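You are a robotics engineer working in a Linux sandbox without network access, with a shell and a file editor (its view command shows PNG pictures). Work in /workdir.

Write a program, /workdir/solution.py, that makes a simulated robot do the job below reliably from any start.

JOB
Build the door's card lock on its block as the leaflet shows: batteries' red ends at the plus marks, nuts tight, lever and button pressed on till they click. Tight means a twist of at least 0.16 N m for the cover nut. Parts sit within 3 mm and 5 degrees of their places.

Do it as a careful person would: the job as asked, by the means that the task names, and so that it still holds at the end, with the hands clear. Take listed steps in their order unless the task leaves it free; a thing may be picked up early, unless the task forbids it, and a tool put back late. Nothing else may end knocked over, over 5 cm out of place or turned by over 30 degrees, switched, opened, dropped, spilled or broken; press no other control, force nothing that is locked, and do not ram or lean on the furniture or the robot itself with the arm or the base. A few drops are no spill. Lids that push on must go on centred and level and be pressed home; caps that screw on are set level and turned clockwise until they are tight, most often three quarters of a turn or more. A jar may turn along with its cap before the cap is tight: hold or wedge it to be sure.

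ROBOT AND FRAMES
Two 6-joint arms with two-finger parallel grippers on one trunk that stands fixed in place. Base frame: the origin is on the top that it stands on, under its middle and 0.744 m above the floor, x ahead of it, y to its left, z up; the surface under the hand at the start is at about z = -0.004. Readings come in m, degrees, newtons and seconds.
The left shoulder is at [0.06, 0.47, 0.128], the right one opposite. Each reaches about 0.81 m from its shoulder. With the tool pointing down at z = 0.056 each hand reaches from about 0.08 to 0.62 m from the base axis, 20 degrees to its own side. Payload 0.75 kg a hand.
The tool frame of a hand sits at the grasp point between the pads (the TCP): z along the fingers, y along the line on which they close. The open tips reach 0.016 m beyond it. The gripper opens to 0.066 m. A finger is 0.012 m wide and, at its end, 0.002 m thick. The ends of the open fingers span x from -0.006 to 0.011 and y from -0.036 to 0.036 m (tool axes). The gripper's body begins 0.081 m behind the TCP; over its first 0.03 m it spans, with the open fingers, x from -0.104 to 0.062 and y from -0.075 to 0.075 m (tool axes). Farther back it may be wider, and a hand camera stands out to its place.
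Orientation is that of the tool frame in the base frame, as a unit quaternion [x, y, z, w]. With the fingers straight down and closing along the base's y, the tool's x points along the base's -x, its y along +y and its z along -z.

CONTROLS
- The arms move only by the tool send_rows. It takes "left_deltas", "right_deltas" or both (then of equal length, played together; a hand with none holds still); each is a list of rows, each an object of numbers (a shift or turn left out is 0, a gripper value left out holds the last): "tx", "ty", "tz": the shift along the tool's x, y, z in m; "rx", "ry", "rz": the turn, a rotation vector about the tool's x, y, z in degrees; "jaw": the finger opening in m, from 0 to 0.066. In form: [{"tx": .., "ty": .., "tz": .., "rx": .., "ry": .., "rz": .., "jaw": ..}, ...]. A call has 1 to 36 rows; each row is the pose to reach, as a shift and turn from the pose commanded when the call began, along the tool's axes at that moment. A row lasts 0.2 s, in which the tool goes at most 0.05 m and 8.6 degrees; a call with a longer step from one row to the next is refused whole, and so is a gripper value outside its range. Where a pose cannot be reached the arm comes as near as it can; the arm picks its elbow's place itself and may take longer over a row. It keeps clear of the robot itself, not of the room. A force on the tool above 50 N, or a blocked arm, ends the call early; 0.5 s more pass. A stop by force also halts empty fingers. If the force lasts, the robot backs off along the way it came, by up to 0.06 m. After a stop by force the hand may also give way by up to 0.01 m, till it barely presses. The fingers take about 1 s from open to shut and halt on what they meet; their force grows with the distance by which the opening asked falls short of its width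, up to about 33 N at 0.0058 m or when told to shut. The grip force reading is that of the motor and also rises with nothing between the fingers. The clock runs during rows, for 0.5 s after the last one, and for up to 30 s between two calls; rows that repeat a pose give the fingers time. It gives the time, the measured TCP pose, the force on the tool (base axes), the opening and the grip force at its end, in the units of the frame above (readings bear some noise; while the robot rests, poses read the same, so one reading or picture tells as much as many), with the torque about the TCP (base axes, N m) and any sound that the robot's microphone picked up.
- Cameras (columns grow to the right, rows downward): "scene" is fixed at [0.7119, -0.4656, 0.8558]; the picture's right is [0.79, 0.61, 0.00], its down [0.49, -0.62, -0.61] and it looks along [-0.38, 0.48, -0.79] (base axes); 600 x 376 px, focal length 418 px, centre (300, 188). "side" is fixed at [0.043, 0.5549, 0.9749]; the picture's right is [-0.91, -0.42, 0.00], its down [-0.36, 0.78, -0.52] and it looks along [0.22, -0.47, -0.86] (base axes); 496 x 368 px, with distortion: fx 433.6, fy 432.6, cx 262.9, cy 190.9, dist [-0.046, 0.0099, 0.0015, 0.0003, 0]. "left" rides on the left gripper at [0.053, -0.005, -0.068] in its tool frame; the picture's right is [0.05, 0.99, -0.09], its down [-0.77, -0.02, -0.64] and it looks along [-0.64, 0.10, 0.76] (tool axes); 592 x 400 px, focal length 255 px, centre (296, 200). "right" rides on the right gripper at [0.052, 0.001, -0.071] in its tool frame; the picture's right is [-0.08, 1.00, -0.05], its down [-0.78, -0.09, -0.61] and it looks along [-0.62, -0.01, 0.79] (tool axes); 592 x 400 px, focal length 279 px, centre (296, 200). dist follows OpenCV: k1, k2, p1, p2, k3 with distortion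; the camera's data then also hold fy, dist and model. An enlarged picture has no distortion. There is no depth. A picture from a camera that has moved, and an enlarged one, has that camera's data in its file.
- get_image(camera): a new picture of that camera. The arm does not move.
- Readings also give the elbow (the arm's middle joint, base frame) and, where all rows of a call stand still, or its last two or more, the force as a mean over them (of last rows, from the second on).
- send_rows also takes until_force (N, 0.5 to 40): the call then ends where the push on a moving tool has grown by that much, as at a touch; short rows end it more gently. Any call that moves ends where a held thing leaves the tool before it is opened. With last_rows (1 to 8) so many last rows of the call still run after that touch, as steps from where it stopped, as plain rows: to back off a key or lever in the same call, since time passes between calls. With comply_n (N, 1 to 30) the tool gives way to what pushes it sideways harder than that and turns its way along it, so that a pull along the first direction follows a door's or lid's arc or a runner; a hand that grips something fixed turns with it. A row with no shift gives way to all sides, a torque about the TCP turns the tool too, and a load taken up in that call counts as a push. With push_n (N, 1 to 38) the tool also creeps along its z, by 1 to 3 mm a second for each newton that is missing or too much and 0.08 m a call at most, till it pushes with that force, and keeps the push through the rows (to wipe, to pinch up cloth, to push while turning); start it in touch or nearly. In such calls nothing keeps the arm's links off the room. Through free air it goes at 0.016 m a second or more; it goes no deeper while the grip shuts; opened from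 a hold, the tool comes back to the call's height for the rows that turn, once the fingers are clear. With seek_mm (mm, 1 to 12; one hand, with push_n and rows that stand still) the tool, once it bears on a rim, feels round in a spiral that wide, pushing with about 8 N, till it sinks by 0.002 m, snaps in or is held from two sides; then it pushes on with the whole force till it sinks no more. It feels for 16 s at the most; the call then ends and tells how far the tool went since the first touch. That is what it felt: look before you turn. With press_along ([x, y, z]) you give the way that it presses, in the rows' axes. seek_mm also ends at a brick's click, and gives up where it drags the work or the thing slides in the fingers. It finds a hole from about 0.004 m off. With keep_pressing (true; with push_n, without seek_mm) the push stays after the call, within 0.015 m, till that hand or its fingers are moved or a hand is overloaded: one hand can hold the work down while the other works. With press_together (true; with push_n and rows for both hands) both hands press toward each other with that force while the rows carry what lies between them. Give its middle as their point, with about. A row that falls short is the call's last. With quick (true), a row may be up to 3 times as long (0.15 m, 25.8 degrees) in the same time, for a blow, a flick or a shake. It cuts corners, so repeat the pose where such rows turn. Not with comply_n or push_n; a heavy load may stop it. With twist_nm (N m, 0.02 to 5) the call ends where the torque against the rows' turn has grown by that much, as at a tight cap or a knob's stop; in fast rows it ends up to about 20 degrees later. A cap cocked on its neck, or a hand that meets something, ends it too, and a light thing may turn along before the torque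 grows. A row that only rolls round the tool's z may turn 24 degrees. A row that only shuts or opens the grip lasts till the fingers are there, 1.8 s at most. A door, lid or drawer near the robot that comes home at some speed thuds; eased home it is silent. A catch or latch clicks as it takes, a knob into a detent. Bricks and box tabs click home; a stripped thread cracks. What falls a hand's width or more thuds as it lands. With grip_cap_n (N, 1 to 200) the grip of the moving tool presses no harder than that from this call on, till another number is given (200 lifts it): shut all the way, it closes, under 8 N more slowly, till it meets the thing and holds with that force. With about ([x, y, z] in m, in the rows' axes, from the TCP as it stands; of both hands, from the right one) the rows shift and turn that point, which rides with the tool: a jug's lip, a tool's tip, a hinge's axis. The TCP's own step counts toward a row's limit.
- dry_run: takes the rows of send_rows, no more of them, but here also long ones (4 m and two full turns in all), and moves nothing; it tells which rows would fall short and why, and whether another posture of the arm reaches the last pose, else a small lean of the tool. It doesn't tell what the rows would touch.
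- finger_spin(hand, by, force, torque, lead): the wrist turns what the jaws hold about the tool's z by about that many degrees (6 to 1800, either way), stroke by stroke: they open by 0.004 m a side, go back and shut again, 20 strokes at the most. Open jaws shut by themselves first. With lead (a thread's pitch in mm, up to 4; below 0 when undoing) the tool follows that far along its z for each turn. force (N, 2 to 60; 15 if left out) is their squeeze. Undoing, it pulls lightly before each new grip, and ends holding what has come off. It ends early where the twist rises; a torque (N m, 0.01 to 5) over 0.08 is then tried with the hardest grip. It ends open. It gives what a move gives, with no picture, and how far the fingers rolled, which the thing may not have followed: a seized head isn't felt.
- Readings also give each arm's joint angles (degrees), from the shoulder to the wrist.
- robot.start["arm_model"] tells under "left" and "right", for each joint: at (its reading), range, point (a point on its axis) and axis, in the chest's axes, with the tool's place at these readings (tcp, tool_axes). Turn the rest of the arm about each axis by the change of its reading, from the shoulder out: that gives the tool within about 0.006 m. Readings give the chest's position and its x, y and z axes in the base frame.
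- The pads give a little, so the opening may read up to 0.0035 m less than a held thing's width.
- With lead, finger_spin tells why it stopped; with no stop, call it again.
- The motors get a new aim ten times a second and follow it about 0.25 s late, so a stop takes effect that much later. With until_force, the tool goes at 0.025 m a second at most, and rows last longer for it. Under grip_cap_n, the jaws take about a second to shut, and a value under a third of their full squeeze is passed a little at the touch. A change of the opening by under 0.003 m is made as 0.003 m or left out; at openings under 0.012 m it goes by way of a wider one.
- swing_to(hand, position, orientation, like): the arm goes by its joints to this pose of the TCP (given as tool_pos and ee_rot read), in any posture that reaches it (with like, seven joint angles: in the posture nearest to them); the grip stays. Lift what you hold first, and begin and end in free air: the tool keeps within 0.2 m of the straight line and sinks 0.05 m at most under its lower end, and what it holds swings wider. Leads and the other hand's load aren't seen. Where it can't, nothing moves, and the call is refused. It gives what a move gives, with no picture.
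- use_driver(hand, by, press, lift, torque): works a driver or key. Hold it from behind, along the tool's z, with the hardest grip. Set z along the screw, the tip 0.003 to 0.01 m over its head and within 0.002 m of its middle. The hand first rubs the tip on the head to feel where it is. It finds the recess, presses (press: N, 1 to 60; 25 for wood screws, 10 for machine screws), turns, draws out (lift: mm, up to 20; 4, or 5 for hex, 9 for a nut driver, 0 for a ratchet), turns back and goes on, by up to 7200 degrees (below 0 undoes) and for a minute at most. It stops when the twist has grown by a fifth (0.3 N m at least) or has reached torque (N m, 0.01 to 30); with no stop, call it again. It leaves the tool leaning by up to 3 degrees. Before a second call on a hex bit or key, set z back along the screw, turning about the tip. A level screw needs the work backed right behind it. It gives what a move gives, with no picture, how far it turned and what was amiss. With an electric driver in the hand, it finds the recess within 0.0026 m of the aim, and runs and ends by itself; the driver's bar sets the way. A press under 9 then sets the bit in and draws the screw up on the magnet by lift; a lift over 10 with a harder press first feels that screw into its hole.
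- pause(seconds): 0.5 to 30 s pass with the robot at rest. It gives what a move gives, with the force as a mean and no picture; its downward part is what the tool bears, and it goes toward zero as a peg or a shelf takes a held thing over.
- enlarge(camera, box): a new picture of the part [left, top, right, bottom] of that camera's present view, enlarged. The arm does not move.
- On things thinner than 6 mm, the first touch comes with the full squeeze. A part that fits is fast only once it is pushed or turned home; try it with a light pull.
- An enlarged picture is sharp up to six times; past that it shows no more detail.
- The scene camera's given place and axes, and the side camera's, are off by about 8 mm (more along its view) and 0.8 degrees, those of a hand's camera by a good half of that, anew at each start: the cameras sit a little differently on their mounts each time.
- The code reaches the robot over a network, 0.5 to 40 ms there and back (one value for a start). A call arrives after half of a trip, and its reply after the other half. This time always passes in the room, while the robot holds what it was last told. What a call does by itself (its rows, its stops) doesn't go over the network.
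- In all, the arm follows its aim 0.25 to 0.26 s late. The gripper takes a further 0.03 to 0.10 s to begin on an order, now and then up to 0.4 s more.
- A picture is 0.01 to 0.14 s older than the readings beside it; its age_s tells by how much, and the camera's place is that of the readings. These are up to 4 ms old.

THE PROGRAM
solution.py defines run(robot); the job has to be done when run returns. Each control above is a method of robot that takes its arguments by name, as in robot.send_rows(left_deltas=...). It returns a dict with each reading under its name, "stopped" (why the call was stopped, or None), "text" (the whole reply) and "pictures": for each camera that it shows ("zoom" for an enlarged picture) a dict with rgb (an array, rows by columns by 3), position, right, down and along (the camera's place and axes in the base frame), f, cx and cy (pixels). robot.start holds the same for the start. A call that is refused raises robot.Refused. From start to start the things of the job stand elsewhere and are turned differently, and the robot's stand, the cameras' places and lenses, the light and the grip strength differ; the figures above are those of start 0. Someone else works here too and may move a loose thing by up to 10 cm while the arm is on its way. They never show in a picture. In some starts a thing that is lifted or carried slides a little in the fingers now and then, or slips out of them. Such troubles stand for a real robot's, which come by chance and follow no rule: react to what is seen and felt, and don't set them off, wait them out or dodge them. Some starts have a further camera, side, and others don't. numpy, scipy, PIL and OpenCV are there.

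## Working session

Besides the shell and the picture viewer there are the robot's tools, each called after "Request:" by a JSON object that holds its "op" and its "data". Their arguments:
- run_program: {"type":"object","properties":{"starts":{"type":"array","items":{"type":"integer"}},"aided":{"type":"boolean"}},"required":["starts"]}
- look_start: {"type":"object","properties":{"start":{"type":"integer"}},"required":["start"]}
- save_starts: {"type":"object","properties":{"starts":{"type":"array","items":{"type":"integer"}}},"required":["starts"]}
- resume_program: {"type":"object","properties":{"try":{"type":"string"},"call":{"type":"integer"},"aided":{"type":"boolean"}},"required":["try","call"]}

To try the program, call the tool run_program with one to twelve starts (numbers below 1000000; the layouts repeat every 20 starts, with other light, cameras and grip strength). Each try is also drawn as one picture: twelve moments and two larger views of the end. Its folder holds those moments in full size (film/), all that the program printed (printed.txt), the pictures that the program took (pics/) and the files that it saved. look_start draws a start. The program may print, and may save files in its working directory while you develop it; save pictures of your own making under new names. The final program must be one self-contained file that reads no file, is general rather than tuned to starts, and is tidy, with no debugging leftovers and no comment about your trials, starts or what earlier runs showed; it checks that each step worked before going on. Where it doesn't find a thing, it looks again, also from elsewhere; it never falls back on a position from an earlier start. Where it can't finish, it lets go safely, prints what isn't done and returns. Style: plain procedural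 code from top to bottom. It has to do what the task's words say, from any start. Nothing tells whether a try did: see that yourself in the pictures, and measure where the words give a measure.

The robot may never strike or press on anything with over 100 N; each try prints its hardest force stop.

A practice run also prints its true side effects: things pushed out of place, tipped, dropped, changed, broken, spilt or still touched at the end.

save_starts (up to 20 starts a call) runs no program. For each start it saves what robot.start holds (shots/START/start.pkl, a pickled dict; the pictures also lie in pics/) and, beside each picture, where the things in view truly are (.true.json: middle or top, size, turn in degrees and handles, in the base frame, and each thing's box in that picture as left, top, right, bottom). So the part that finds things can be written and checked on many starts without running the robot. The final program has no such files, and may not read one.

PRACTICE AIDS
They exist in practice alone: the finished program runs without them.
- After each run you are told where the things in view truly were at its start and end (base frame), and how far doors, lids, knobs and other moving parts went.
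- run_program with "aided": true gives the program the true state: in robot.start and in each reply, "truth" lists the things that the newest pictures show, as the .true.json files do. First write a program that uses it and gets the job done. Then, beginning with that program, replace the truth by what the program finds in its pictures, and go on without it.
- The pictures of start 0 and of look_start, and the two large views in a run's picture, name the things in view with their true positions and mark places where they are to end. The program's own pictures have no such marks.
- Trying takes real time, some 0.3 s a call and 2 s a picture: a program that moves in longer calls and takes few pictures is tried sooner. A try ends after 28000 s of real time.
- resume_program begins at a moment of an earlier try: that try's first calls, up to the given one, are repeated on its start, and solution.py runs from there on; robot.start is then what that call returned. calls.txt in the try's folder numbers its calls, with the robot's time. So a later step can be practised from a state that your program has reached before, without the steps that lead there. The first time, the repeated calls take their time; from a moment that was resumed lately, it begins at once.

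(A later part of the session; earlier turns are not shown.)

Request:
{"op": "run_program", "data": {"starts": [180,181,182,183,184,185,186,187,188,189,190,191]}}

```text
start 180: the program ran to its end; ended at 1476 s after 914 calls; force stops 0; side effects: none; picture: runs/058_start180/film.png
truly, at the start (base frame, m): square spindle middle [0.427, 0.303, 0.041], turned -14.0 degrees; spring cassette middle [0.4, 0.454, 0.008], turned -47.0 degrees; clutch wheel middle [0.473, 0.341, 0.013], turned -128.0 degrees; bolt bush middle [0.455, 0.377, 0.013], turned 87.0 degrees; lock motor middle [0.33, 0.246, 0.017], turned -178.0 degrees; reader circuit middle [0.218, 0.402, 0.015], turned -77.0 degrees; battery holder middle [0.241, -0.255, 0.014], turned -178.0 degrees; lock battery middle [0.501, -0.234, 0.013], turned 60.0 degrees; lock battery middle [0.326, -0.142, 0.013], turned 176.0 degrees; lock battery middle [0.205, -0.038, 0.013], turned -137.0 degrees; lock cover middle [0.277, 0.041, 0.028], turned 98.0 degrees; cover nut middle [0.321, -0.198, 0.015], turned -21.0 degrees; cover nut middle [0.332, -0.37, 0.005], turned -4.0 degrees; bolt button middle [0.386, -0.377, 0.007], turned 86.0 degrees; lock lever middle [0.173, 0.268, 0.016], turned -60.0 degrees; lock block middle [0.412, 0.048, 0.049], turned -87.0 degrees
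truly, at the end (base frame, m): square spindle middle [0.409, 0.103, 0.067], turned -177.0 degrees; spring cassette middle [0.409, 0.103, 0.059], turned -86.0 degrees; clutch wheel middle [0.409, 0.103, 0.071], turned 91.0 degrees; bolt bush middle [0.406, 0.15, 0.059], turned 73.0 degrees; lock motor middle [0.411, 0.06, 0.063], turned 94.0 degrees; reader circuit middle [0.414, 0.024, 0.061], turned -87.0 degrees; battery holder middle [0.418, -0.038, 0.06], turned -87.0 degrees; lock battery middle [0.436, -0.037, 0.062], turned -87.0 degrees; lock battery middle [0.418, -0.037, 0.063], turned 94.0 degrees; lock battery middle [0.401, -0.039, 0.063], turned -86.0 degrees; lock cover middle [0.412, 0.048, 0.072], turned -86.0 degrees; cover nut middle [0.42, -0.087, 0.09], turned 67.0 degrees; cover nut middle [0.404, 0.184, 0.09], turned -43.0 degrees; bolt button middle [0.406, 0.15, 0.093], turned 0.0 degrees; lock lever middle [0.369, 0.101, 0.1], turned -87.0 degrees; lock block middle [0.412, 0.048, 0.049], turned -87.0 degrees
The lock is built.

start 181: the program ran to its end; ended at 1414 s after 810 calls; force stops 0; side effects: none; picture: runs/058_start181/film.png
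truly, at the start (base frame, m): square spindle middle [0.451, 0.321, 0.042], turned 107.0 degrees; spring cassette middle [0.513, 0.464, 0.012], turned 121.0 degrees; clutch wheel middle [0.294, 0.283, 0.014], turned -170.0 degrees; bolt bush middle [0.441, 0.482, 0.003], turned -70.0 degrees; lock motor middle [0.182, 0.155, 0.018], turned -21.0 degrees; reader circuit middle [0.312, 0.425, 0.016], turned 65.0 degrees; battery holder middle [0.465, -0.264, 0.015], turned 29.0 degrees; lock battery middle [0.424, -0.212, 0.015], turned -168.0 degrees; lock battery middle [0.378, -0.17, 0.015], turned 96.0 degrees; lock battery middle [0.19, -0.142, 0.015], turned 34.0 degrees; lock cover middle [0.26, 0.078, 0.029], turned 92.0 degrees; cover nut middle [0.284, -0.213, 0.016], turned 179.0 degrees; cover nut middle [0.314, -0.337, 0.005], turned -169.0 degrees; bolt button middle [0.379, -0.275, 0.019], turned -173.0 degrees; lock lever middle [0.226, 0.348, 0.026], turned 179.0 degrees; lock block middle [0.398, 0.081, 0.05], turned -91.0 degrees
truly, at the end (base frame, m): square spindle middle [0.397, 0.136, 0.068], turned -2.0 degrees; spring cassette middle [0.397, 0.136, 0.06], turned 178.0 degrees; clutch wheel middle [0.397, 0.136, 0.072], turned 178.0 degrees; bolt bush middle [0.399, 0.183, 0.06], turned -84.0 degrees; lock motor middle [0.396, 0.094, 0.064], turned 88.0 degrees; reader circuit middle [0.395, 0.058, 0.062], turned -92.0 degrees; battery holder middle [0.394, -0.005, 0.061], turned -92.0 degrees; lock battery middle [0.411, -0.005, 0.064], turned -91.0 degrees; lock battery middle [0.393, -0.005, 0.064], turned 88.0 degrees; lock battery middle [0.376, -0.005, 0.064], turned -92.0 degrees; lock cover middle [0.396, 0.08, 0.073], turned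 -92.0 degrees; cover nut middle [0.399, 0.217, 0.091], turned 178.0 degrees; cover nut middle [0.392, -0.055, 0.091], turned 18.0 degrees; bolt button middle [0.398, 0.183, 0.095], turned 92.0 degrees; lock lever middle [0.358, 0.137, 0.101], turned -91.0 degrees; lock block middle [0.396, 0.081, 0.05], turned -92.0 degrees
The lock is built.

start 182: the program ran to its end; ended at 1652 s after 1154 calls; force stops 0; side effects: none; picture: runs/058_start182/film.png
truly, at the start (base frame, m): square spindle middle [0.431, 0.19, 0.038], turned -87.0 degrees; spring cassette middle [0.281, 0.296, 0.01], turned -85.0 degrees; clutch wheel middle [0.314, 0.163, 0.01], turned 20.0 degrees; bolt bush middle [0.364, 0.32, 0.01], turned -162.0 degrees; lock motor middle [0.291, 0.226, 0.014], turned -49.0 degrees; reader circuit middle [0.475, 0.291, 0.012], turned -127.0 degrees; battery holder middle [0.458, -0.395, 0.011], turned -132.0 degrees; lock battery middle [0.224, -0.371, 0.011], turned -169.0 degrees; lock battery middle [0.37, -0.332, 0.011], turned 3.0 degrees; lock battery middle [0.259, -0.241, 0.011], turned 20.0 degrees; lock cover middle [0.255, -0.065, 0.025], turned 94.0 degrees; cover nut middle [0.288, -0.302, 0.012], turned 133.0 degrees; cover nut middle [0.342, -0.408, 0.012], turned -128.0 degrees; bolt button middle [0.373, -0.39, 0.015], turned 91.0 degrees; lock lever middle [0.19, 0.174, 0.016], turned 31.0 degrees; lock block middle [0.4, -0.054, 0.046], turned -86.0 degrees
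truly, at the end (base frame, m): spring cassette middle [0.396, 0.001, 0.056], turned -86.0 degrees; clutch wheel middle [0.396, 0.001, 0.068], turned 94.0 degrees; bolt bush middle [0.393, 0.048, 0.056], turned -63.0 degrees; lock motor middle [0.399, -0.042, 0.06], turned 93.0 degrees; battery holder middle [0.405, -0.14, 0.057], turned -86.0 degrees; lock battery middle [0.423, -0.14, 0.06], turned -86.0 degrees; lock battery middle [0.406, -0.14, 0.06], turned 94.0 degrees; lock battery middle [0.388, -0.142, 0.06], turned -86.0 degrees; lock cover middle [0.398, -0.055, 0.069], turned -86.0 degrees; cover nut middle [0.39, 0.081, 0.087], turned 79.0 degrees; cover nut middle [0.408, -0.19, 0.087], turned -91.0 degrees; bolt button middle [0.392, 0.047, 0.091], turned 103.0 degrees; lock lever middle [0.356, -0.002, 0.097], turned -86.0 degrees; lock block middle [0.399, -0.054, 0.046], turned -86.0 degrees; door lock work board middle [0.34, -0.058, 0.009], turned -86.0 degrees
Once more: the cover is not where it was.
Once more: the lever slipped out of the fingers.
The lock is built.

start 183: the program ran to its end; ended at 1589 s after 895 calls; force stops 0; side effects: none; picture: runs/058_start183/film.png
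truly, at the start (base frame, m): square spindle middle [0.491, 0.265, 0.042], turned -142.0 degrees; spring cassette middle [0.468, 0.403, 0.014], turned -66.0 degrees; clutch wheel middle [0.439, 0.253, 0.014], turned -142.0 degrees; bolt bush middle [0.391, 0.447, 0.004], turned 37.0 degrees; lock motor middle [0.226, 0.204, 0.019], turned -9.0 degrees; reader circuit middle [0.376, 0.369, 0.017], turned 168.0 degrees; battery holder middle [0.254, -0.353, 0.012], turned -5.0 degrees; lock battery middle [0.451, -0.208, 0.015], turned 24.0 degrees; lock battery middle [0.167, -0.178, 0.015], turned 93.0 degrees; lock battery middle [0.244, -0.137, 0.015], turned 105.0 degrees; lock cover middle [0.269, 0.05, 0.029], turned 83.0 degrees; cover nut middle [0.244, -0.203, 0.017], turned 76.0 degrees; cover nut middle [0.284, -0.276, 0.017], turned 143.0 degrees; bolt button middle [0.376, -0.252, 0.02], turned 48.0 degrees; lock lever middle [0.24, 0.323, 0.017], turned -110.0 degrees; lock block middle [0.413, 0.033, 0.05], turned -97.0 degrees
truly, at the end (base frame, m): square spindle middle [0.419, 0.087, 0.068], turned -97.0 degrees; spring cassette middle [0.419, 0.087, 0.06], turned -97.0 degrees; clutch wheel middle [0.419, 0.087, 0.072], turned -97.0 degrees; bolt bush middle [0.425, 0.134, 0.061], turned 12.0 degrees; lock motor middle [0.414, 0.044, 0.065], turned 83.0 degrees; reader circuit middle [0.41, 0.009, 0.063], turned -97.0 degrees; battery holder middle [0.402, -0.053, 0.062], turned -97.0 degrees; lock battery middle [0.42, -0.056, 0.064], turned -97.0 degrees; lock battery middle [0.403, -0.053, 0.064], turned 83.0 degrees; lock battery middle [0.385, -0.05, 0.064], turned -97.0 degrees; lock cover middle [0.413, 0.032, 0.073], turned -97.0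 degrees; cover nut middle [0.429, 0.168, 0.092], turned -5.0 degrees; cover nut middle [0.396, -0.102, 0.092], turned 62.0 degrees; bolt button middle [0.425, 0.134, 0.095], turned 173.0 degrees; lock lever middle [0.38, 0.092, 0.101], turned -97.0 degrees; door lock work board middle [0.353, 0.04, 0.014], turned -97.0 degrees
Once more: the spindle does not sit as it should.
Once more: the spindle has moved.
Once more: the cover is not where it was.
The lock is built.

start 184: the program ran to its end; ended at 1478 s after 877 calls; force stops 0; side effects: none; picture: runs/058_start184/film.png
truly, at the start (base frame, m): square spindle middle [0.466, 0.234, 0.043], turned -15.0 degrees; spring cassette middle [0.436, 0.4, 0.01], turned 122.0 degrees; clutch wheel middle [0.393, 0.27, 0.015], turned 34.0 degrees; bolt bush middle [0.364, -0.316, 0.016], turned -170.0 degrees; lock motor middle [0.205, 0.12, 0.02], turned -166.0 degrees; reader circuit middle [0.293, 0.372, 0.018], turned -52.0 degrees; battery holder middle [0.241, -0.355, 0.017], turned -127.0 degrees; lock battery middle [0.25, -0.288, 0.016], turned 154.0 degrees; lock battery middle [0.542, -0.245, 0.016], turned 174.0 degrees; lock battery middle [0.262, -0.238, 0.016], turned 36.0 degrees; lock cover middle [0.285, -0.016, 0.03], turned 93.0 degrees; cover nut middle [0.372, -0.365, 0.018], turned -133.0 degrees; cover nut middle [0.458, 0.307, 0.018], turned 153.0 degrees; bolt button middle [0.407, -0.425, 0.01], turned 6.0 degrees; lock lever middle [0.268, 0.24, 0.022], turned 75.0 degrees; lock block middle [0.43, -0.008, 0.052], turned -87.0 degrees
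truly, at the end (base frame, m): square spindle middle [0.427, 0.047, 0.069], turned 5.0 degrees; spring cassette middle [0.427, 0.047, 0.061], turned 4.0 degrees; clutch wheel middle [0.427, 0.047, 0.073], turned 96.0 degrees; bolt bush middle [0.424, 0.094, 0.062], turned 174.0 degrees; lock motor middle [0.43, 0.003, 0.066], turned -87.0 degrees; reader circuit middle [0.432, -0.033, 0.064], turned -87.0 degrees; battery holder middle [0.435, -0.095, 0.063], turned -87.0 degrees; lock battery middle [0.453, -0.093, 0.065], turned -87.0 degrees; lock battery middle [0.436, -0.094, 0.065], turned 93.0 degrees; lock battery middle [0.418, -0.095, 0.065], turned -87.0 degrees; lock cover middle [0.43, -0.009, 0.074], turned -87.0 degrees; cover nut middle [0.437, -0.144, 0.093], turned -126.0 degrees; cover nut middle [0.422, 0.127, 0.093], turned 95.0 degrees; bolt button middle [0.424, 0.093, 0.096], turned -171.0 degrees; lock lever middle [0.387, 0.043, 0.103], turned -86.0 degrees
Once more: the battery has moved.
Once more: the battery is not where it was.
The lock is built.

start 185: the program ran to its end; ended at 1464 s after 994 calls; force stops 0; side effects: none; picture: runs/058_start185/film.png
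truly, at the start (base frame, m): square spindle middle [0.447, 0.348, 0.038], turned 7.0 degrees; spring cassette middle [0.399, 0.474, 0.01], turned -90.0 degrees; clutch wheel middle [0.35, 0.352, 0.01], turned -31.0 degrees; bolt bush middle [0.294, -0.179, 0.01], turned -94.0 degrees; lock motor middle [0.442, 0.389, 0.014], turned -136.0 degrees; reader circuit middle [0.204, 0.482, 0.012], turned 58.0 degrees; battery holder middle [0.243, -0.258, 0.011], turned -41.0 degrees; lock battery middle [0.216, -0.096, 0.01], turned 104.0 degrees; lock battery middle [0.225, -0.182, 0.01], turned 94.0 degrees; lock battery middle [0.475, -0.147, 0.01], turned 132.0 degrees; lock cover middle [0.232, 0.127, 0.025], turned 89.0 degrees; cover nut middle [0.475, 0.441, 0.012], turned 114.0 degrees; cover nut middle [0.267, -0.103, 0.012], turned 96.0 degrees; bolt button middle [0.314, -0.25, 0.015], turned -128.0 degrees; lock lever middle [0.183, 0.357, 0.013], turned -56.0 degrees; lock block middle [0.393, 0.109, 0.046], turned -91.0 degrees
truly, at the end (base frame, m): square spindle middle [0.394, 0.164, 0.064], turned -93.0 degrees; spring cassette middle [0.395, 0.164, 0.056], turned -91.0 degrees; clutch wheel middle [0.395, 0.164, 0.068], turned 177.0 degrees; bolt bush middle [0.395, 0.211, 0.056], turned -113.0 degrees; lock motor middle [0.394, 0.121, 0.06], turned 89.0 degrees; reader circuit middle [0.392, 0.085, 0.058], turned -91.0 degrees; battery holder middle [0.392, 0.022, 0.057], turned -91.0 degrees; lock battery middle [0.374, 0.023, 0.06], turned -91.0 degrees; lock battery middle [0.409, 0.022, 0.06], turned -91.0 degrees; lock battery middle [0.392, 0.023, 0.06], turned 89.0 degrees; lock cover middle [0.393, 0.109, 0.069], turned -91.0 degrees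; cover nut middle [0.396, 0.245, 0.087], turned 75.0 degrees; cover nut middle [0.39, -0.027, 0.087], turned 17.0 degrees; bolt button middle [0.395, 0.211, 0.09], turned -30.0 degrees; lock lever middle [0.355, 0.165, 0.097], turned -91.0 degrees; lock block middle [0.393, 0.109, 0.046], turned -91.0 degrees
Once more: the lever slipped out of the fingers.
The lock is built.

start 186: the program ran to its end; ended at 1604 s after 1031 calls; force stops 0; side effects: none; picture: runs/058_start186/film.png
truly, at the start (base frame, m): square spindle middle [0.424, 0.245, 0.042], turned -22.0 degrees; spring cassette middle [0.488, 0.381, 0.014], turned -26.0 degrees; clutch wheel middle [0.15, 0.048, 0.014], turned -68.0 degrees; bolt bush middle [0.411, 0.391, 0.015], turned -125.0 degrees; lock motor middle [0.267, 0.221, 0.019], turned 160.0 degrees; reader circuit middle [0.323, 0.359, 0.017], turned -38.0 degrees; battery holder middle [0.351, -0.418, 0.01], turned -32.0 degrees; lock battery middle [0.129, -0.179, 0.015], turned 122.0 degrees; lock battery middle [0.489, -0.366, 0.004], turned 21.0 degrees; lock battery middle [0.281, -0.265, 0.015], turned 146.0 degrees; lock cover middle [0.213, 0.019, 0.029], turned 86.0 degrees; cover nut middle [0.188, -0.226, 0.017], turned -101.0 degrees; cover nut middle [0.135, -0.304, 0.017], turned -46.0 degrees; bolt button middle [0.238, -0.404, 0.01], turned -35.0 degrees; lock lever middle [0.185, 0.314, 0.021], turned 60.0 degrees; lock block middle [0.358, 0.009, 0.051], turned -94.0 degrees
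truly, at the end (base frame, m): square spindle middle [0.362, 0.065, 0.068], turned 176.0 degrees; clutch wheel middle [0.362, 0.064, 0.072], turned -7.0 degrees; bolt bush middle [0.365, 0.112, 0.061], turned 139.0 degrees; lock motor middle [0.359, 0.021, 0.065], turned -94.0 degrees; reader circuit middle [0.357, -0.014, 0.063], turned -94.0 degrees; battery holder middle [0.353, -0.078, 0.062], turned -94.0 degrees; lock battery middle [0.335, -0.076, 0.064], turned -94.0 degrees; lock battery middle [0.371, -0.079, 0.064], turned -94.0 degrees; lock cover middle [0.358, 0.01, 0.073], turned -94.0 degrees; cover nut middle [0.367, 0.145, 0.092], turned -44.0 degrees; cover nut middle [0.349, -0.126, 0.092], turned 30.0 degrees; bolt button middle [0.365, 0.111, 0.095], turned -69.0 degrees; lock lever middle [0.323, 0.068, 0.102], turned -94.0 degrees
Once more: the holder is not where it was.
Once more: the button won't go into its place.
The lock is built.

start 187: the program ran to its end; ended at 1723 s after 988 calls; force stops 0; side effects: none; picture: runs/058_start187/film.png
truly, at the start (base frame, m): square spindle middle [0.408, 0.261, 0.041], turned -76.0 degrees; spring cassette middle [0.396, 0.409, 0.013], turned -23.0 degrees; clutch wheel middle [0.348, 0.243, 0.013], turned 64.0 degrees; bolt bush middle [0.475, 0.368, 0.013], turned 82.0 degrees; lock motor middle [0.291, 0.207, 0.017], turned 172.0 degrees; reader circuit middle [0.237, 0.415, 0.014], turned 10.0 degrees; battery holder middle [0.333, -0.389, 0.011], turned 66.0 degrees; lock battery middle [0.166, -0.17, 0.014], turned -45.0 degrees; lock battery middle [0.22, -0.177, 0.014], turned -65.0 degrees; lock battery middle [0.098, -0.057, 0.003], turned -90.0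 degrees; lock cover middle [0.25, 0.02, 0.028], turned 93.0 degrees; cover nut middle [0.291, -0.155, 0.015], turned -120.0 degrees; cover nut middle [0.187, -0.339, 0.015], turned 10.0 degrees; bolt button middle [0.359, -0.31, 0.018], turned -30.0 degrees; lock lever middle [0.17, 0.271, 0.023], turned 169.0 degrees; lock block middle [0.382, 0.02, 0.049], turned -90.0 degrees
truly, at the end (base frame, m): square spindle middle [0.381, 0.075, 0.067], turned -86.0 degrees; spring cassette middle [0.381, 0.075, 0.059], turned 179.0 degrees; clutch wheel middle [0.381, 0.075, 0.071], turned -89.0 degrees; bolt bush middle [0.381, 0.122, 0.059], turned -4.0 degrees; lock motor middle [0.381, 0.033, 0.063], turned -90.0 degrees; reader circuit middle [0.381, -0.004, 0.061], turned -90.0 degrees; battery holder middle [0.381, -0.067, 0.06], turned -90.0 degrees; lock battery middle [0.381, -0.068, 0.063], turned 90.0 degrees; lock battery middle [0.399, -0.068, 0.063], turned -90.0 degrees; lock battery middle [0.364, -0.067, 0.063], turned -90.0 degrees; lock cover middle [0.381, 0.021, 0.072], turned -90.0 degrees; cover nut middle [0.381, 0.156, 0.09], turned 180.0 degrees; cover nut middle [0.382, -0.116, 0.09], turned 94.0 degrees; bolt button middle [0.381, 0.122, 0.094], turned -130.0 degrees; lock lever middle [0.342, 0.073, 0.1], turned -86.0 degrees; lock block middle [0.382, 0.02, 0.049], turned -90.0 degrees
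Once more: the holder slipped out of the fingers.
Once more: the holder is not where it was.
The lock is built.

start 188: the program ran to its end; ended at 1412 s after 788 calls; force stops 0; side effects: none; picture: runs/058_start188/film.png
truly, at the start (base frame, m): square spindle middle [0.452, 0.278, 0.038], turned -93.0 degrees; spring cassette middle [0.496, 0.417, 0.01], turned -135.0 degrees; clutch wheel middle [0.276, 0.306, 0.01], turned 127.0 degrees; bolt bush middle [0.182, 0.243, 0.01], turned -139.0 degrees; lock motor middle [0.177, 0.183, 0.014], turned -111.0 degrees; reader circuit middle [0.408, 0.379, 0.012], turned -123.0 degrees; battery holder middle [0.393, -0.294, 0.011], turned -117.0 degrees; lock battery middle [0.474, -0.269, 0.011], turned -104.0 degrees; lock battery middle [0.206, -0.153, 0.011], turned 49.0 degrees; lock battery middle [0.403, -0.2, 0.011], turned -69.0 degrees; lock cover middle [0.26, 0.036, 0.025], turned 86.0 degrees; cover nut middle [0.296, -0.219, 0.012], turned -41.0 degrees; cover nut middle [0.299, -0.279, 0.012], turned 153.0 degrees; bolt button middle [0.309, -0.371, 0.004], turned 34.0 degrees; lock lever middle [0.229, 0.313, 0.022], turned 177.0 degrees; lock block middle [0.391, 0.041, 0.046], turned -93.0 degrees
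truly, at the end (base frame, m): square spindle middle [0.393, 0.096, 0.064], turned 176.0 degrees; spring cassette middle [0.394, 0.095, 0.056], turned 87.0 degrees; clutch wheel middle [0.394, 0.096, 0.068], turned 175.0 degrees; bolt bush middle [0.395, 0.143, 0.056], turned -38.0 degrees; lock motor middle [0.392, 0.053, 0.06], turned -93.0 degrees; reader circuit middle [0.389, 0.017, 0.058], turned -93.0 degrees; battery holder middle [0.387, -0.046, 0.057], turned -93.0 degrees; lock battery middle [0.405, -0.047, 0.06], turned -93.0 degrees; lock battery middle [0.369, -0.045, 0.06], turned -93.0 degrees; lock battery middle [0.386, -0.046, 0.06], turned 87.0 degrees; lock cover middle [0.39, 0.042, 0.069], turned -93.0 degrees; cover nut middle [0.397, 0.177, 0.087], turned -36.0 degrees; cover nut middle [0.384, -0.095, 0.087], turned 167.0 degrees; bolt button middle [0.396, 0.143, 0.091], turned -59.0 degrees; lock lever middle [0.354, 0.098, 0.097], turned -93.0 degrees; door lock work board middle [0.331, 0.044, 0.009], turned -93.0 degrees
The lock is built.

start 189: the program ran to its end; ended at 1592 s after 1014 calls; force stops 0; side effects: none; picture: runs/058_start189/film.png
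truly, at the start (base frame, m): square spindle middle [0.467, 0.308, 0.041], turned 20.0 degrees; spring cassette middle [0.418, 0.448, 0.013], turned -69.0 degrees; clutch wheel middle [0.42, 0.322, 0.013], turned 23.0 degrees; bolt bush middle [0.302, -0.198, 0.014], turned 135.0 degrees; lock motor middle [0.322, 0.277, 0.018], turned -156.0 degrees; reader circuit middle [0.301, 0.367, 0.016], turned 110.0 degrees; battery holder middle [0.414, -0.24, 0.015], turned 3.0 degrees; lock battery middle [0.51, -0.086, 0.014], turned 96.0 degrees; lock battery middle [0.608, -0.2, 0.003], turned -85.0 degrees; lock battery middle [0.36, -0.137, 0.014], turned 151.0 degrees; lock cover middle [0.254, -0.062, 0.028], turned 84.0 degrees; cover nut middle [0.324, 0.451, 0.016], turned 77.0 degrees; cover nut middle [0.322, -0.234, 0.016], turned -130.0 degrees; bolt button middle [0.365, -0.313, 0.019], turned 125.0 degrees; lock lever middle [0.245, 0.179, 0.02], turned 94.0 degrees; lock block middle [0.424, 0.067, 0.05], turned -88.0 degrees
truly, at the end (base frame, m): square spindle middle [0.422, 0.122, 0.067], turned -88.0 degrees; spring cassette middle [0.423, 0.122, 0.059], turned -88.0 degrees; clutch wheel middle [0.422, 0.122, 0.071], turned 179.0 degrees; bolt bush middle [0.421, 0.169, 0.06], turned 152.0 degrees; lock motor middle [0.424, 0.08, 0.064], turned 92.0 degrees; reader circuit middle [0.425, 0.043, 0.062], turned -88.0 degrees; battery holder middle [0.427, -0.02, 0.061], turned -88.0 degrees; lock battery middle [0.409, -0.02, 0.063], turned -88.0 degrees; lock battery middle [0.427, -0.02, 0.063], turned 92.0 degrees; lock battery middle [0.445, -0.019, 0.063], turned -88.0 degrees; lock cover middle [0.424, 0.066, 0.072], turned -88.0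 degrees; cover nut middle [0.42, 0.203, 0.091], turned 78.0 degrees; cover nut middle [0.428, -0.069, 0.091], turned 50.0 degrees; bolt button middle [0.421, 0.169, 0.094], turned 37.0 degrees; lock lever middle [0.383, 0.121, 0.101], turned -88.0 degrees; door lock work board middle [0.364, 0.065, 0.013], turned -88.0 degrees
The lock is built.

start 190: the program ran to its end; ended at 1478 s after 851 calls; force stops 0; side effects: none; picture: runs/058_start190/film.png
truly, at the start (base frame, m): square spindle middle [0.473, 0.269, 0.044], turned 165.0 degrees; spring cassette middle [0.485, 0.414, 0.016], turned -139.0 degrees; clutch wheel middle [0.369, 0.249, 0.016], turned -95.0 degrees; bolt bush middle [0.184, 0.269, 0.005], turned -51.0 degrees; lock motor middle [0.297, 0.278, 0.02], turned -139.0 degrees; reader circuit middle [0.383, 0.426, 0.015], turned -147.0 degrees; battery holder middle [0.48, -0.377, 0.014], turned 57.0 degrees; lock battery middle [0.288, -0.271, 0.017], turned -128.0 degrees; lock battery middle [0.506, -0.218, 0.017], turned 22.0 degrees; lock battery middle [0.419, -0.24, 0.017], turned -39.0 degrees; lock cover middle [0.304, 0.045, 0.031], turned -77.0 degrees; cover nut middle [0.355, -0.176, 0.018], turned -74.0 degrees; cover nut middle [0.31, -0.328, 0.018], turned -51.0 degrees; bolt button middle [0.36, -0.312, 0.021], turned -105.0 degrees; lock lever middle [0.243, 0.301, 0.028], turned -178.0 degrees; lock block middle [0.433, 0.027, 0.052], turned -88.0 degrees
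truly, at the end (base frame, m): square spindle middle [0.431, 0.082, 0.07], turned 1.0 degrees; spring cassette middle [0.431, 0.081, 0.062], turned -88.0 degrees; clutch wheel middle [0.431, 0.081, 0.074], turned 0.0 degrees; bolt bush middle [0.429, 0.128, 0.062], turned -140.0 degrees; lock motor middle [0.433, 0.038, 0.066], turned -88.0 degrees; reader circuit middle [0.433, 0.003, 0.064], turned -88.0 degrees; battery holder middle [0.436, -0.06, 0.063], turned -88.0 degrees; lock battery middle [0.454, -0.058, 0.066], turned -87.0 degrees; lock battery middle [0.419, -0.06, 0.066], turned -88.0 degrees; lock battery middle [0.436, -0.059, 0.066], turned 92.0 degrees; lock cover middle [0.434, 0.027, 0.075], turned -88.0 degrees; cover nut middle [0.428, 0.163, 0.093], turned -15.0 degrees; cover nut middle [0.437, -0.109, 0.093], turned 126.0 degrees; bolt button middle [0.429, 0.129, 0.097], turned -74.0 degrees; lock lever middle [0.391, 0.08, 0.103], turned -88.0 degrees
The lock is built.

start 191: the program ran to its end; ended at 1453 s after 792 calls; force stops 0; side effects: none; picture: runs/058_start191/film.png
truly, at the start (base frame, m): square spindle middle [0.488, 0.298, 0.039], turned 14.0 degrees; spring cassette middle [0.539, 0.332, 0.011], turned 100.0 degrees; clutch wheel middle [0.421, 0.44, 0.011], turned 124.0 degrees; bolt bush middle [0.541, 0.406, 0.012], turned 62.0 degrees; lock motor middle [0.301, 0.315, 0.016], turned 85.0 degrees; reader circuit middle [0.48, 0.431, 0.014], turned -128.0 degrees; battery holder middle [0.401, -0.358, 0.007], turned 15.0 degrees; lock battery middle [0.504, -0.225, 0.012], turned 55.0 degrees; lock battery middle [0.403, -0.182, 0.012], turned -94.0 degrees; lock battery middle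 [0.34, -0.139, 0.012], turned 13.0 degrees; lock cover middle [0.261, 0.106, 0.026], turned -96.0 degrees; cover nut middle [0.256, -0.143, 0.014], turned 22.0 degrees; cover nut middle [0.314, -0.294, 0.014], turned -2.0 degrees; bolt button middle [0.36, -0.235, 0.017], turned -46.0 degrees; lock lever middle [0.225, 0.315, 0.009], turned 124.0 degrees; lock block middle [0.421, 0.063, 0.048], turned -94.0 degrees
truly, at the end (base frame, m): square spindle middle [0.425, 0.117, 0.065], turned -95.0 degrees; spring cassette middle [0.424, 0.117, 0.057], turned -4.0 degrees; clutch wheel middle [0.424, 0.117, 0.069], turned -96.0 degrees; bolt bush middle [0.429, 0.164, 0.058], turned -27.0 degrees; lock motor middle [0.422, 0.075, 0.062], turned -94.0 degrees; reader circuit middle [0.419, 0.038, 0.06], turned -94.0 degrees; battery holder middle [0.414, -0.025, 0.059], turned -94.0 degrees; lock battery middle [0.432, -0.025, 0.061], turned -94.0 degrees; lock battery middle [0.415, -0.024, 0.061], turned 86.0 degrees; lock battery middle [0.397, -0.023, 0.061], turned -95.0 degrees; lock cover middle [0.422, 0.061, 0.07], turned -94.0 degrees; cover nut middle [0.431, 0.198, 0.089], turned -59.0 degrees; cover nut middle [0.411, -0.073, 0.089], turned 56.0 degrees; bolt button middle [0.428, 0.164, 0.092], turned -140.0 degrees; lock lever middle [0.385, 0.12, 0.098], turned -94.0 degrees; door lock work board middle [0.361, 0.067, 0.011], turned -94.0 degrees
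Once more: the holder is not where it was.
The lock is built.
```

```bash
cd /workdir && ls runs/058_start187 | grep -v '^o[0-9]' | head -40; ls runs | head; cat dev/hooks.py
```

```text
calls.txt
film
film.png
log.txt
pics
printed.txt
snaps.pkl
solution.py
state_122_2.pkl
state_146_3.pkl
state_171_4.pkl
state_198_5.pkl
state_233_6.pkl
state_252_6.pkl
state_333_6.pkl
state_410_7.pkl
state_455_8.pkl
state_502_9.pkl
state_546_10.pkl
state_587_11.pkl
state_65_0.pkl
state_729_12.pkl
state_870_13.pkl
state_914_14.pkl
state_99_1.pkl
v0043_pan.jpg
v0046_pan.jpg
v0049_pan.jpg
v0052_pan.jpg
v0056_pan.jpg
v0059_pan.jpg
v0062_pan.jpg
v0065_pan.jpg
v0256_pan.jpg
v0259_pan.jpg
v0262_pan.jpg
v0265_pan.jpg
v0268_pan.jpg
v0271_pan.jpg
v0274_pan.jpg
002_start0
003_start0
004_start0
005_start0
006_start0
007_start0
008_start0
008_start1
008_start2
009_start0
import pickle, time, traceback, os
np.set_printoptions(precision=2,suppress=True,linewidth=200)
LOG=open('log.txt','w'); STATE={'n':0,'t':0,'calls':0,'truth':{},'draw':True}; MOVES=[]
def log(*a): print(f"[{STATE['calls']} {STATE['t']:.0f}s]",*a,file=LOG,flush=True)
def mmdeg(g): return np.r_[g[:3]*1000,np.degrees(g[3:])]
def drawn(pic,items,screens=(),tag=''):
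    im=cv2.cvtColor(pic['rgb'],cv2.COLOR_RGB2BGR); cols=[(255,0,255),(0,255,255),(255,255,0),(0,128,255),(0,255,0)]
    for k,it in enumerate(items):
        body,pose=it[:2]; P,A,_=seen_edges(body,pose,it[2] if len(it)>2 else screens); P=carry(pose,P); at=project(pic,P)
        for u,z in zip(at,P[:,2]):
            if z>0 and np.abs(u).max()<5000: cv2.circle(im,(int(round(u[0]*16)),int(round(u[1]*16))),12,cols[k%5],-1,cv2.LINE_AA,4)
    STATE['n']+=1; name=f"o{STATE['calls']:04d}_{tag}.jpg"; cv2.imwrite(name,np.ascontiguousarray(im[::-1,::-1]),[1,88]); return name
class Spy:
    def __init__(s,r): s.r=r; s.start=r.start; s.Refused=r.Refused
    def __getattr__(s,k):
        f=getattr(s.r,k)
        def g(**kw):
            STATE['calls']+=1; r=f(**kw); STATE['last']=r
            if r.get('truth'): STATE['truth']=r['truth']
            if 't' in r: STATE['t']=r['t']
            if k in('get_image','enlarge'): STATE['npic']=STATE.get('npic',0)+1
            if k not in('get_image','enlarge','dry_run'):
                extra=[l for l in r['text'].splitlines() if not l.startswith(('t:','left_','right_','chest','stops so','left joints','right joints'))]
                if extra or r.get('stopped') or any(o in kw for o in('seek_mm','push_n','torque')) or 'sound' in r['text'].lower() or 'heard' in r['text'].lower(): log('   reply',k,{a:b for a,b in kw.items() if 'deltas' not in a},r.get('stopped'),' | '.join(extra)[:400])
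            return r
        return g
def wrapfn(name):
    def deco(w):
        f=globals()[name]; globals()[name]=lambda *a,**k: w(f,*a,**k)
    return deco
def rel(work,pose): return mmdeg(gap(np.eye(4),inverse(work['block'])@pose))
def shares(): s=STATE['shares'] or [0]; return '%.2f/%.2f'%(s[0],max(s[1:],default=0))
@wrapfn('snap')
def _(f,*a,**k):
    STATE['pic']=f(*a,**k); STATE['fits']=[]
    if 'work' in STATE:
        with open('snaps.pkl','ab') as o: pickle.dump(dict(call=STATE['calls'],npic=STATE['npic'],arm=a[0]['name'],f=STATE['pic']['f'],centre=STATE['pic']['centre'],work=bare(STATE['work'])),o)
    return STATE['pic']
@wrapfn('fit')
def _(f,pics,body,pose,screens=(),*a,**k):
    r=f(pics,body,pose,screens,*a,**k); STATE['fit']=(body,r[0],screens); STATE['share']=r[1]; STATE.setdefault('shares',[]).append(r[1]); return r
@wrapfn('plan_move')
def _(f,work,item,goal):
    t=time.process_time(); r=f(work,item,goal)
    if r is None: log('plan',item['kind'],'NONE',item['pose'][:3,3],'tilt %.0f'%angle(item['pose'][:3,2],EZ),'cpu %.1f'%(time.process_time()-t)); return r
    arm,grip,hold,stop=r
    log('plan',item['kind'],arm['name'],'w',grip['width']*1000,'tilt %.0f'%np.degrees(np.arcsin(-hold[2,0])),'direct' if stop is goal else ('via',stop['pose'][:3,3]),'q',joints_for(arm,item['pose']@hold).round(),'cpu %.1f'%(time.process_time()-t)); return r
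@wrapfn('measure')
def _(f,work,arm,item,*a):
    p=item['pose']; r=f(work,arm,item,*a)
    log(' measure',item['kind'],bool(r),'share %.2f'%r,'moved',mmdeg(gap(p,item['pose'])),'tilt %.1f'%angle(item['pose'][:3,2],EZ),'rest %.1f'%((item['pose'][2,3]-rested(work,item['kind'],item['pose'])[2,3])*1000))
    drawn(STATE['pic'],[(body_of(item),inverse(camera_at(arm))@item['pose'])],screens_for(work,arm,item['pose'][:3,3],[item]),'m_'+item['kind']); return r
@wrapfn('measure_held')
def _(f,arm,pic):
    h=arm['held']; p=h['pose']; STATE['shares']=[]
    try: return f(arm,pic)
    finally:
        STATE['fit']=(body_of(h['item']),inverse(arm['mount'])@h['pose'],[finger_screen(arm)]); log(' held share',shares(),'open %.1f'%(arm['opening']*1000),'moved',mmdeg(gap(p,h['pose']))); STATE['fits'].append(STATE['fit']); drawn(pic,STATE['fits'],tag='h_'+h['item']['kind'])
@wrapfn('measure_lock')
def _(f,work,arm,pic,*a):
    p=tool_at(arm); STATE['shares']=[]
    try: return f(work,arm,pic,*a)
    finally:
        STATE['fit']=(STATE['fit'][0],inverse(camera_at(arm))@work['block'],STATE['fit'][2]); s=shares(); STATE['shares']=[]; log(' lock share',s,'trim',mmdeg(gap(p,tool_at(arm)))); STATE['fits'].append(STATE['fit']); drawn(pic,STATE['fits'],tag='h_'+arm['held']['item']['kind'] if arm['held'] else 'c')
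@wrapfn('glide')
def _(f,arm,goal,pace=0.012,free=True,**k):
    r=f(arm,goal,pace,free,**k); log('  glide' if free else '  feel ','err',mmdeg(gap(goal,tool_at(arm))),'F',arm['force'],'z %.1f'%(tool_at(arm)[2,3]*1000)); return r
@wrapfn('travel')
def _(f,work,arm,goal):
    t=STATE['t']; r=f(work,arm,goal); log('  travel',arm['name'],'err',mmdeg(gap(goal,tool_at(arm))),'q',arm['q'].round(),'took %.0f'%(STATE['t']-t)); return r
@wrapfn('measure_seated')
def _(f,work,arm,item,seat,d):
    sc,p=r=f(work,arm,item,seat,d)
    log('SEATED',item['kind'],'share',shares(),'score %.2f'%sc,'off',mmdeg(gap(seat,nearest_turn(item['kind'],p,seat))),arm['clicked'])
    drawn(STATE['pic'],STATE['fits']+[(body_of(item),inverse(camera_at(arm))@work['block']@p,STATE['fit'][2])],tag='c_'+item['kind']); return r
@wrapfn('do_step')
def _(f,work,step):
    n=[s is step for s in STEPS].index(True); save(work,str(n)); log('STEP',n,step['kind'],'cpu %.0f'%time.process_time())
    try: return f(work,step)
    except Trouble as e: log('TROUBLE',e,[fr.name for fr in traceback.extract_tb(e.__traceback__) if fr.name[0] not in '_<']); raise
@wrapfn('new_view')
def _(f,work,arm,pic):
    v=f(work,arm,pic); v['call']=STATE['calls']; STATE['views'].append(v); return v
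@wrapfn('find_parts')
def _(f,work,*a):
    lost=missing(work); STATE['views']=[]; t=time.process_time()
    try: return f(work,*a)
    finally:
        V=[]
        for v in STATE['views']:
            pic=v['picture']; name=f"v{v['call']:04d}_pan.jpg"; cv2.imwrite(name,pic['rgb'][...,::-1],[1,95,cv2.IMWRITE_JPEG_SAMPLING_FACTOR,cv2.IMWRITE_JPEG_SAMPLING_FACTOR_444])
            V.append(dict(file=name,tag='pan',f=pic['f'],centre=pic['centre'],arm=v['arm']['name'],q=v['arm']['q'],sightings=v['sightings']))
        pickle.dump(V,open(f"views_{STATE['calls']}.pkl",'wb')); sc={id(p):s for v in V for s,k,p in v['sightings']}
        log('FOUND',len(V),'views cpu %.0f'%(time.process_time()-t),'; '.join(i['kind']+(' NONE' if i['pose'] is None else ' %.2f %s t%.0f'%(sc.get(id(i['pose']),1),(middle_of(i['kind'],i['pose'])*1000).round().astype(int),angle(i['pose'][:3,2],EZ))) for i in lost))
def bare(work): return dict(work,arms={n:{k:v for k,v in a.items() if k not in('robot','barred')} for n,a in work['arms'].items()},views=[],calls=STATE['calls'])
def save(work,tag):
    STATE['work']=work
    pickle.dump(bare(work),open(f"state_{STATE['calls']}_{tag}.pkl",'wb'))
def restore(robot):
    import base64,zlib
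    work=pickle.loads(zlib.decompress(base64.b64decode(SAVED)))
    for a in work['arms'].values(): a['robot']=robot; a.setdefault('load',0); a.setdefault('barred',{}); a.setdefault('lost',True); a['lag']*=np.abs(a['lag']).max()<0.6
    for i in work['items']: i.setdefault('lost at',[] if i.get('last seen') is None else [i['last seen']])
    work.setdefault('fallen',globals().get('FALLEN')); work.setdefault('failed holds',[]); work.setdefault('holds',[])
    STATE['calls']=work.get('calls',CALL0); return work
CALL0=0
FORCES=[]
@wrapfn('drive')
def _(f,arm,aims,**k):
    r=f(arm,aims,**k); FORCES.append((arm['name'],arm['q'].copy(),arm['command'].copy(),arm['force'].copy(),np.array(r[arm['name']+'_wrist_torque']),arm['way'].copy())); return r
@wrapfn('press')
def _(f,arm,goal,force):
    r=f(arm,goal,force); log('  PRESS',force,'err',mmdeg(gap(goal,tool_at(arm))),'F',arm['force']); return r
@wrapfn('relax')
def _(f,arm):
    T=tool_at(arm); r=f(arm); log('  relax moved',mmdeg(gap(T,tool_at(arm))),'F',arm['force']); return r
@wrapfn('twist_on')
def _(f,arm,n):
    r=f(arm,n)
    if n==0: STATE.setdefault('tw',[]).append(round(r,2)); return r
    log('  twist %.3f'%r,'q6 %.1f'%arm['q'][5],tool_at(arm)[:3,3]*1000,'open %.1f'%(arm['opening']*1000),'F',arm['force']); return r
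@wrapfn('reach_back')
def _(f,arm,item):
    work=STATE['work']; log('  stroke end q6 %.0f'%arm['q'][5],'nut in tool',(inverse(tool_at(arm))@item['pose'])[:3,3]*1000,'open %.1f'%(arm['opening']*1000),'F',arm['force'],np.array(STATE.pop('tw',[]))[::2])
    try: return f(arm,item)
    finally: log('  nut share %.2f'%STATE['share'],rel(work,item['pose'])[:3]); drawn(STATE['pic'],[STATE['fit']],tag='n')
@wrapfn('set_jaw')
def _(f,arm,o,*a):
    r=f(arm,o,*a)
    if 'work' in STATE: log('  jaw %.1f -> %.1f'%(o*1000,arm['opening']*1000),'tips %.1f'%((tip_height(tool_at(arm))-STATE['work']['block'][2,3])*1000),'F',arm['force'])
    return r
```

```bash
cd /workdir && grep -H "SEATED lever" runs/05[2-58]_*/log.txt | awk -F'[][]' '{print $1, $4}' | sed 's/runs\///; s/\/log.txt://' | awk '{a[$1]=$0} END{for(k in a) print a[k]}' | sort; echo; awk '/STEP 13/,/STEP 14/' runs/058_start187/log.txt | cut -c1-190
```

```text
052_start122  0.08  0.38 -0.12  0.12  0.19  1.94
052_start131 -0.14  0.25 -0.15  0.39 -0.09 -0.76
052_start132 -0.31  0.62  0.2  -0.31  0.1  -0.01
052_start134 -0.14  0.48 -0.01 -0.32 -0.02  0.4 
052_start136 -0.21  0.22  0.03 -0.25 -0.26 -0.28
052_start137  0.18  0.23 -0.17  0.58  0.05  0.14
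052_start139 -0.15 -0.25 -0.16  0.63  0.01  1.16
052_start140  0.33 -0.06  0.    0.02  0.28  0.07
052_start141 -0.37  0.13  0.09 -0.26 -0.12  0.16
052_start142 -0.26  0.28 -1.02 -0.62  0.35 -1.18
052_start143 -0.04 -0.    0.5  -3.38 -0.03 -0.26
053_start144 -0.17  0.35 -0.14  0.31 -0.01  0.6 
053_start145  0.17  0.26  0.05 -0.33 -0.08  0.29
053_start147 -0.03 -0.35 -0.11  0.58  0.2   0.41
053_start148 -0.08  0.2  -0.18  0.56 -0.08  0.14
053_start150 -0.25  0.24 -0.14  0.38 -0.13 -0.21
053_start153 -0.32 -0.42 -0.55  0.65 -0.31  0.53
053_start155 -0.16 -0.3  -0.67  0.97 -0.27 -0.11
053_start158  0.2  -0.59  0.2   1.25 -0.12  0.43
053_start160  0.05  1.14  2.04 -0.74  0.11  0.19
053_start164  0.02  0.61 -0.09 -0.04 -0.   -0.05
054_start151  0.3  -1.36  0.59  1.75 -0.62  2.12
054_start152 -0.62  0.18  0.08 -0.17 -0.26 -0.33
054_start154 -0.12  0.43 -0.1   0.11 -0.03  0.22
054_start156 -0.11 -0.14 -0.22  0.84 -0.01 -2.07
054_start157 -0.11  0.47 -0.1   0.09 -0.05  0.6 
054_start159 -0.14 -0.57 -0.15  0.66 -0.21  0.85
054_start161 -1.36  0.9   1.48  0.57 -1.07 -0.21
054_start162  0.16  0.6  -0.06 -0.13  0.    0.09
054_start163 -0.16 -0.13 -0.05  0.03 -0.01 -0.28
054_start165  0.03 -0.18 -0.17  0.69  0.15  0.11
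054_start166 -0.03 -0.3  -0.11  0.61  0.08  0.12
054_start169 -0.06  0.38  0.06 -0.26 -0.   -0.16
055_start168  0.5  -0.08  0.15 -2.58 -0.19 -0.17
055_start170 -0.06  0.06 -0.11  0.26  0.12  0.5 
055_start171 -0.34  0.5   0.15 -0.51 -0.   -0.75
055_start172  0.08 -0.43  1.3  -0.23 -1.76 -1.24
055_start173 -0.02 -0.31 -0.18  0.67  0.05  0.4 
055_start174 -0.01  0.29 -0.07  0.05  0.13  1.62
055_start175  0.24  0.13  0.01 -0.08  0.04 -0.5 
055_start176 -0.35 -0.42  0.71  1.63  1.26 -0.1 
055_start177 -0.32  0.18 -0.13  0.27 -0.09  0.78
055_start179 -0.   -0.09 -0.18  0.82 -0.03 -0.35
058_start180 -0.14 -0.57 -0.09  0.49 -0.09 -0.36
058_start181  0.55 -1.02  0.09  1.63  0.72 -0.08
058_start182 -0.5   0.18  0.14  1.71  1.87 -0.92
058_start183 -0.08  0.96  2.53 -1.06  0.61 -0.1 
058_start184 -0.13 -0.61  0.73  2.14 -0.37  1.24
058_start185  0.08  0.17 -0.15  0.43 -0.09  0.03
058_start186  0.2  -0.44 -0.18  0.86  0.11 -0.42
058_start187  0.04  0.53 -0.81 -0.51 -3.2   3.2 
058_start188  0.01 -0.81  0.77  1.77 -0.81 -0.05
058_start189 -0.42 -0.11 -0.09  0.38 -0.31  0.19
058_start190  0.12  0.26 -0.1   0.11  0.21  0.34
058_start191  0.07  0.28  0.08 -0.31 -0.1  -0.02

[870 1512s] STEP 13 lever cpu 291
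[871 1515s]   jaw 30.0 -> 29.9 tips 74.0 F [ 2.6 -3.1 -3.8]
[875 1515s] plan lever left w 22.0 tilt 0 direct q [ 63. -12. 142.   0.  44. -43.] cpu 0.1
[876 1520s]   travel left err [ 1.09  1.93 -0.51 -0.11  0.02 -0.31] q [ 64. -19. 137.   0.  56. -43.] took 5
[877 1520s]  measure lever True share 0.48 moved [-2.26 -1.77  1.02 -1.91 -0.97 -1.57] tilt 8.7 rest -0.4
[878 1523s]   glide err [-1.71  0.01  1.16  0.12  0.09  0.04] F [ 0.5 -0.6  3.7] z 71.4
[879 1523s]  measure lever True share 0.52 moved [ 0.12 -0.96  0.22 -1.3  -0.39  0.12] tilt 10.0 rest -0.7
[880 1525s]   glide err [ 0.42  0.6  -0.04 -0.21  0.2  -0.05] F [-0.6 -1.2  4.3] z 46.5
[881 1527s]   jaw 0.0 -> 21.2 tips -24.3 F [-0.1 -0.4  4. ]
[882 1529s]   feel  err [ 0.49  0.05  0.17 -0.01 -0.2  -0.4 ] F [ 0.2  0.  -7.3] z 58.2
[883 1530s]   glide err [ 1.03 -0.08 -0.21 -0.26 -0.29 -0.41] F [ 0.3 -0.6 -5. ] z 93.7
[884 1530s]  held share 0.64/0.65 open 21.2 moved [ 0.15  0.18  0.08 -0.05 -0.01 -0.03]
[885 1536s]   travel left err [-1.69 -2.28  0.1   0.43 -0.28  0.43] q [53. 30. 59. -3. 91. 48.] took 5
[886 1536s]  held share 0.44/0.44 open 21.2 moved [-0.15 -0.04 -0.09  0.05 -0.11 -0.02]
[886 1536s]  lock share 0.58/0.58 trim [ 0.64 -0.22  0.34  0.03  0.26  0.15]
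[887 1539s]   glide err [ 0.98 -1.72  1.42  0.06 -0.15  0.59] F [  9.  -12.6   1.8] z 149.3
[888 1539s]  held share 0.40/0.41 open 21.2 moved [-0.02  0.07  0.03 -0.07 -0.05 -0.01]
[888 1539s]  lock share 0.61/0.00 trim [ 0.28  0.19  0.03  0.01 -0.01  0.01]
[889 1542s]   glide err [ 0.13 -0.54  0.52 -0.   -0.2  -0.09] F [ 5.2 -8.   0.2] z 145.3
[890 1543s]   glide err [-0.38  0.05  0.43  0.08 -0.14 -0.09] F [  8.4 -11.9   0.8] z 142.8
[891 1545s]   feel  err [-0.48  0.54 -3.35  0.03  0.08 -0.07] F [ 0.6 -1.   2.2] z 129.6
[892 1547s]   feel  err [-0.59 -1.36  0.16 -0.15 -0.08  0.05] F [ 2.9 -2.8  6.8] z 121.1
[893 1548s]   PRESS 4.5 err [-0.01  0.24 -0.47  0.14 -0.11  0.12] F [-0.3 -1.  11. ]
[894 1550s]   PRESS 11.5 err [-0.5   0.42 -0.37  0.01  0.05  0.04] F [ 2.5 -3.8 21.4]
[895 1551s]   PRESS 17.5 err [ -2.68   1.3  -15.81   1.29   1.17   0.15] F [ 0.4  1.1 15.3]
[896 1552s]   relax moved [ 0.1 -0.1 -0.  -0.   0.  -0.1] F [ 2.1 -2.   0.9]
[897 1553s]   jaw 36.0 -> 36.2 tips 35.2 F [ 0.4 -0.9  0.5]
[898 1555s]   feel  err [-0.09 -0.26 -1.19 -0.08 -0.06  0.  ] F [ 1.3 -0.9 -5.3] z 117.3
[899 1557s]   glide err [ 0.37 -0.4  -1.17  0.02  0.14  0.19] F [ 1.3 -1.2 -4.6] z 143.3
[900 1557s]  lock share 0.61/0.61 trim [-0.02  0.13 -0.13  0.02  0.03 -0.07]
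[900 1557s] SEATED lever share 0.18/0.38 score 0.37 off [-0.08  0.01  1.95  8.12  2.77  0.4 ] False
[901 1561s]   jaw 3.0 -> 2.6 tips 76.0 F [ 5.7 -6.8 -1. ]
[902 1563s]   travel left err [-0.09 -0.44 -1.51  0.14  0.02  0.02] q [52. 32. 56. -2. 92. 49.] took 2
[903 1563s]  lock share 0.54/0.54 trim [ 0.44  0.32  0.42 -0.1   0.12  0.01]
[904 1566s]   glide err [-1.68 -0.36 -0.71  0.08 -0.08 -0.38] F [  9.5 -12.7   2.3] z 148.5
[905 1568s]   glide err [ 1.05 -0.45  0.7  -0.06 -0.06 -0.18] F [-7.4  9.7 -4. ] z 149.9
[906 1570s]   glide err [ 0.74  0.04 -0.6   0.1   0.06  0.02] F [  9.9 -11.4   2.4] z 148.6
[907 1572s]   feel  err [ 0.24  0.3   2.11 -0.3  -0.25  0.11] F [  9.7 -11.1   3.8] z 137.3
[908 1574s]   PRESS 8 err [-1.17  1.18  0.52 -0.04  0.08 -0.08] F [-1.3  4.2 13.7]
[909 1576s]    reply send_rows {} None heard: snap
[909 1576s]   PRESS 16 err [ 0.65  0.79 -0.38 -0.35 -0.17  0.42] F [ 4.  -3.4 28.5]
[911 1581s]   PRESS 2.5 err [ 0.74  0.69  0.09  0.03  0.14 -0.08] F [-0.6  0.9  5. ]
[912 1583s]   feel  err [0.04 0.13 0.91 0.04 0.14 0.33] F [-0.1  0.  -5.5] z 147.1
[913 1585s]   glide err [-0.12 -0.87  4.63 -0.59 -0.36 -0.06] F [-1.2  1.  -4.7] z 173.8
[914 1585s]  lock share 0.71/0.71 trim [ 0.4  -0.08  0.1   0.01  0.09  0.06]
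[914 1585s] SEATED lever share 0.26/0.39 score 0.30 off [ 0.04  0.53 -0.81 -0.51 -3.2   3.2 ] True
[914 1585s] STEP 14 button cpu 301
```

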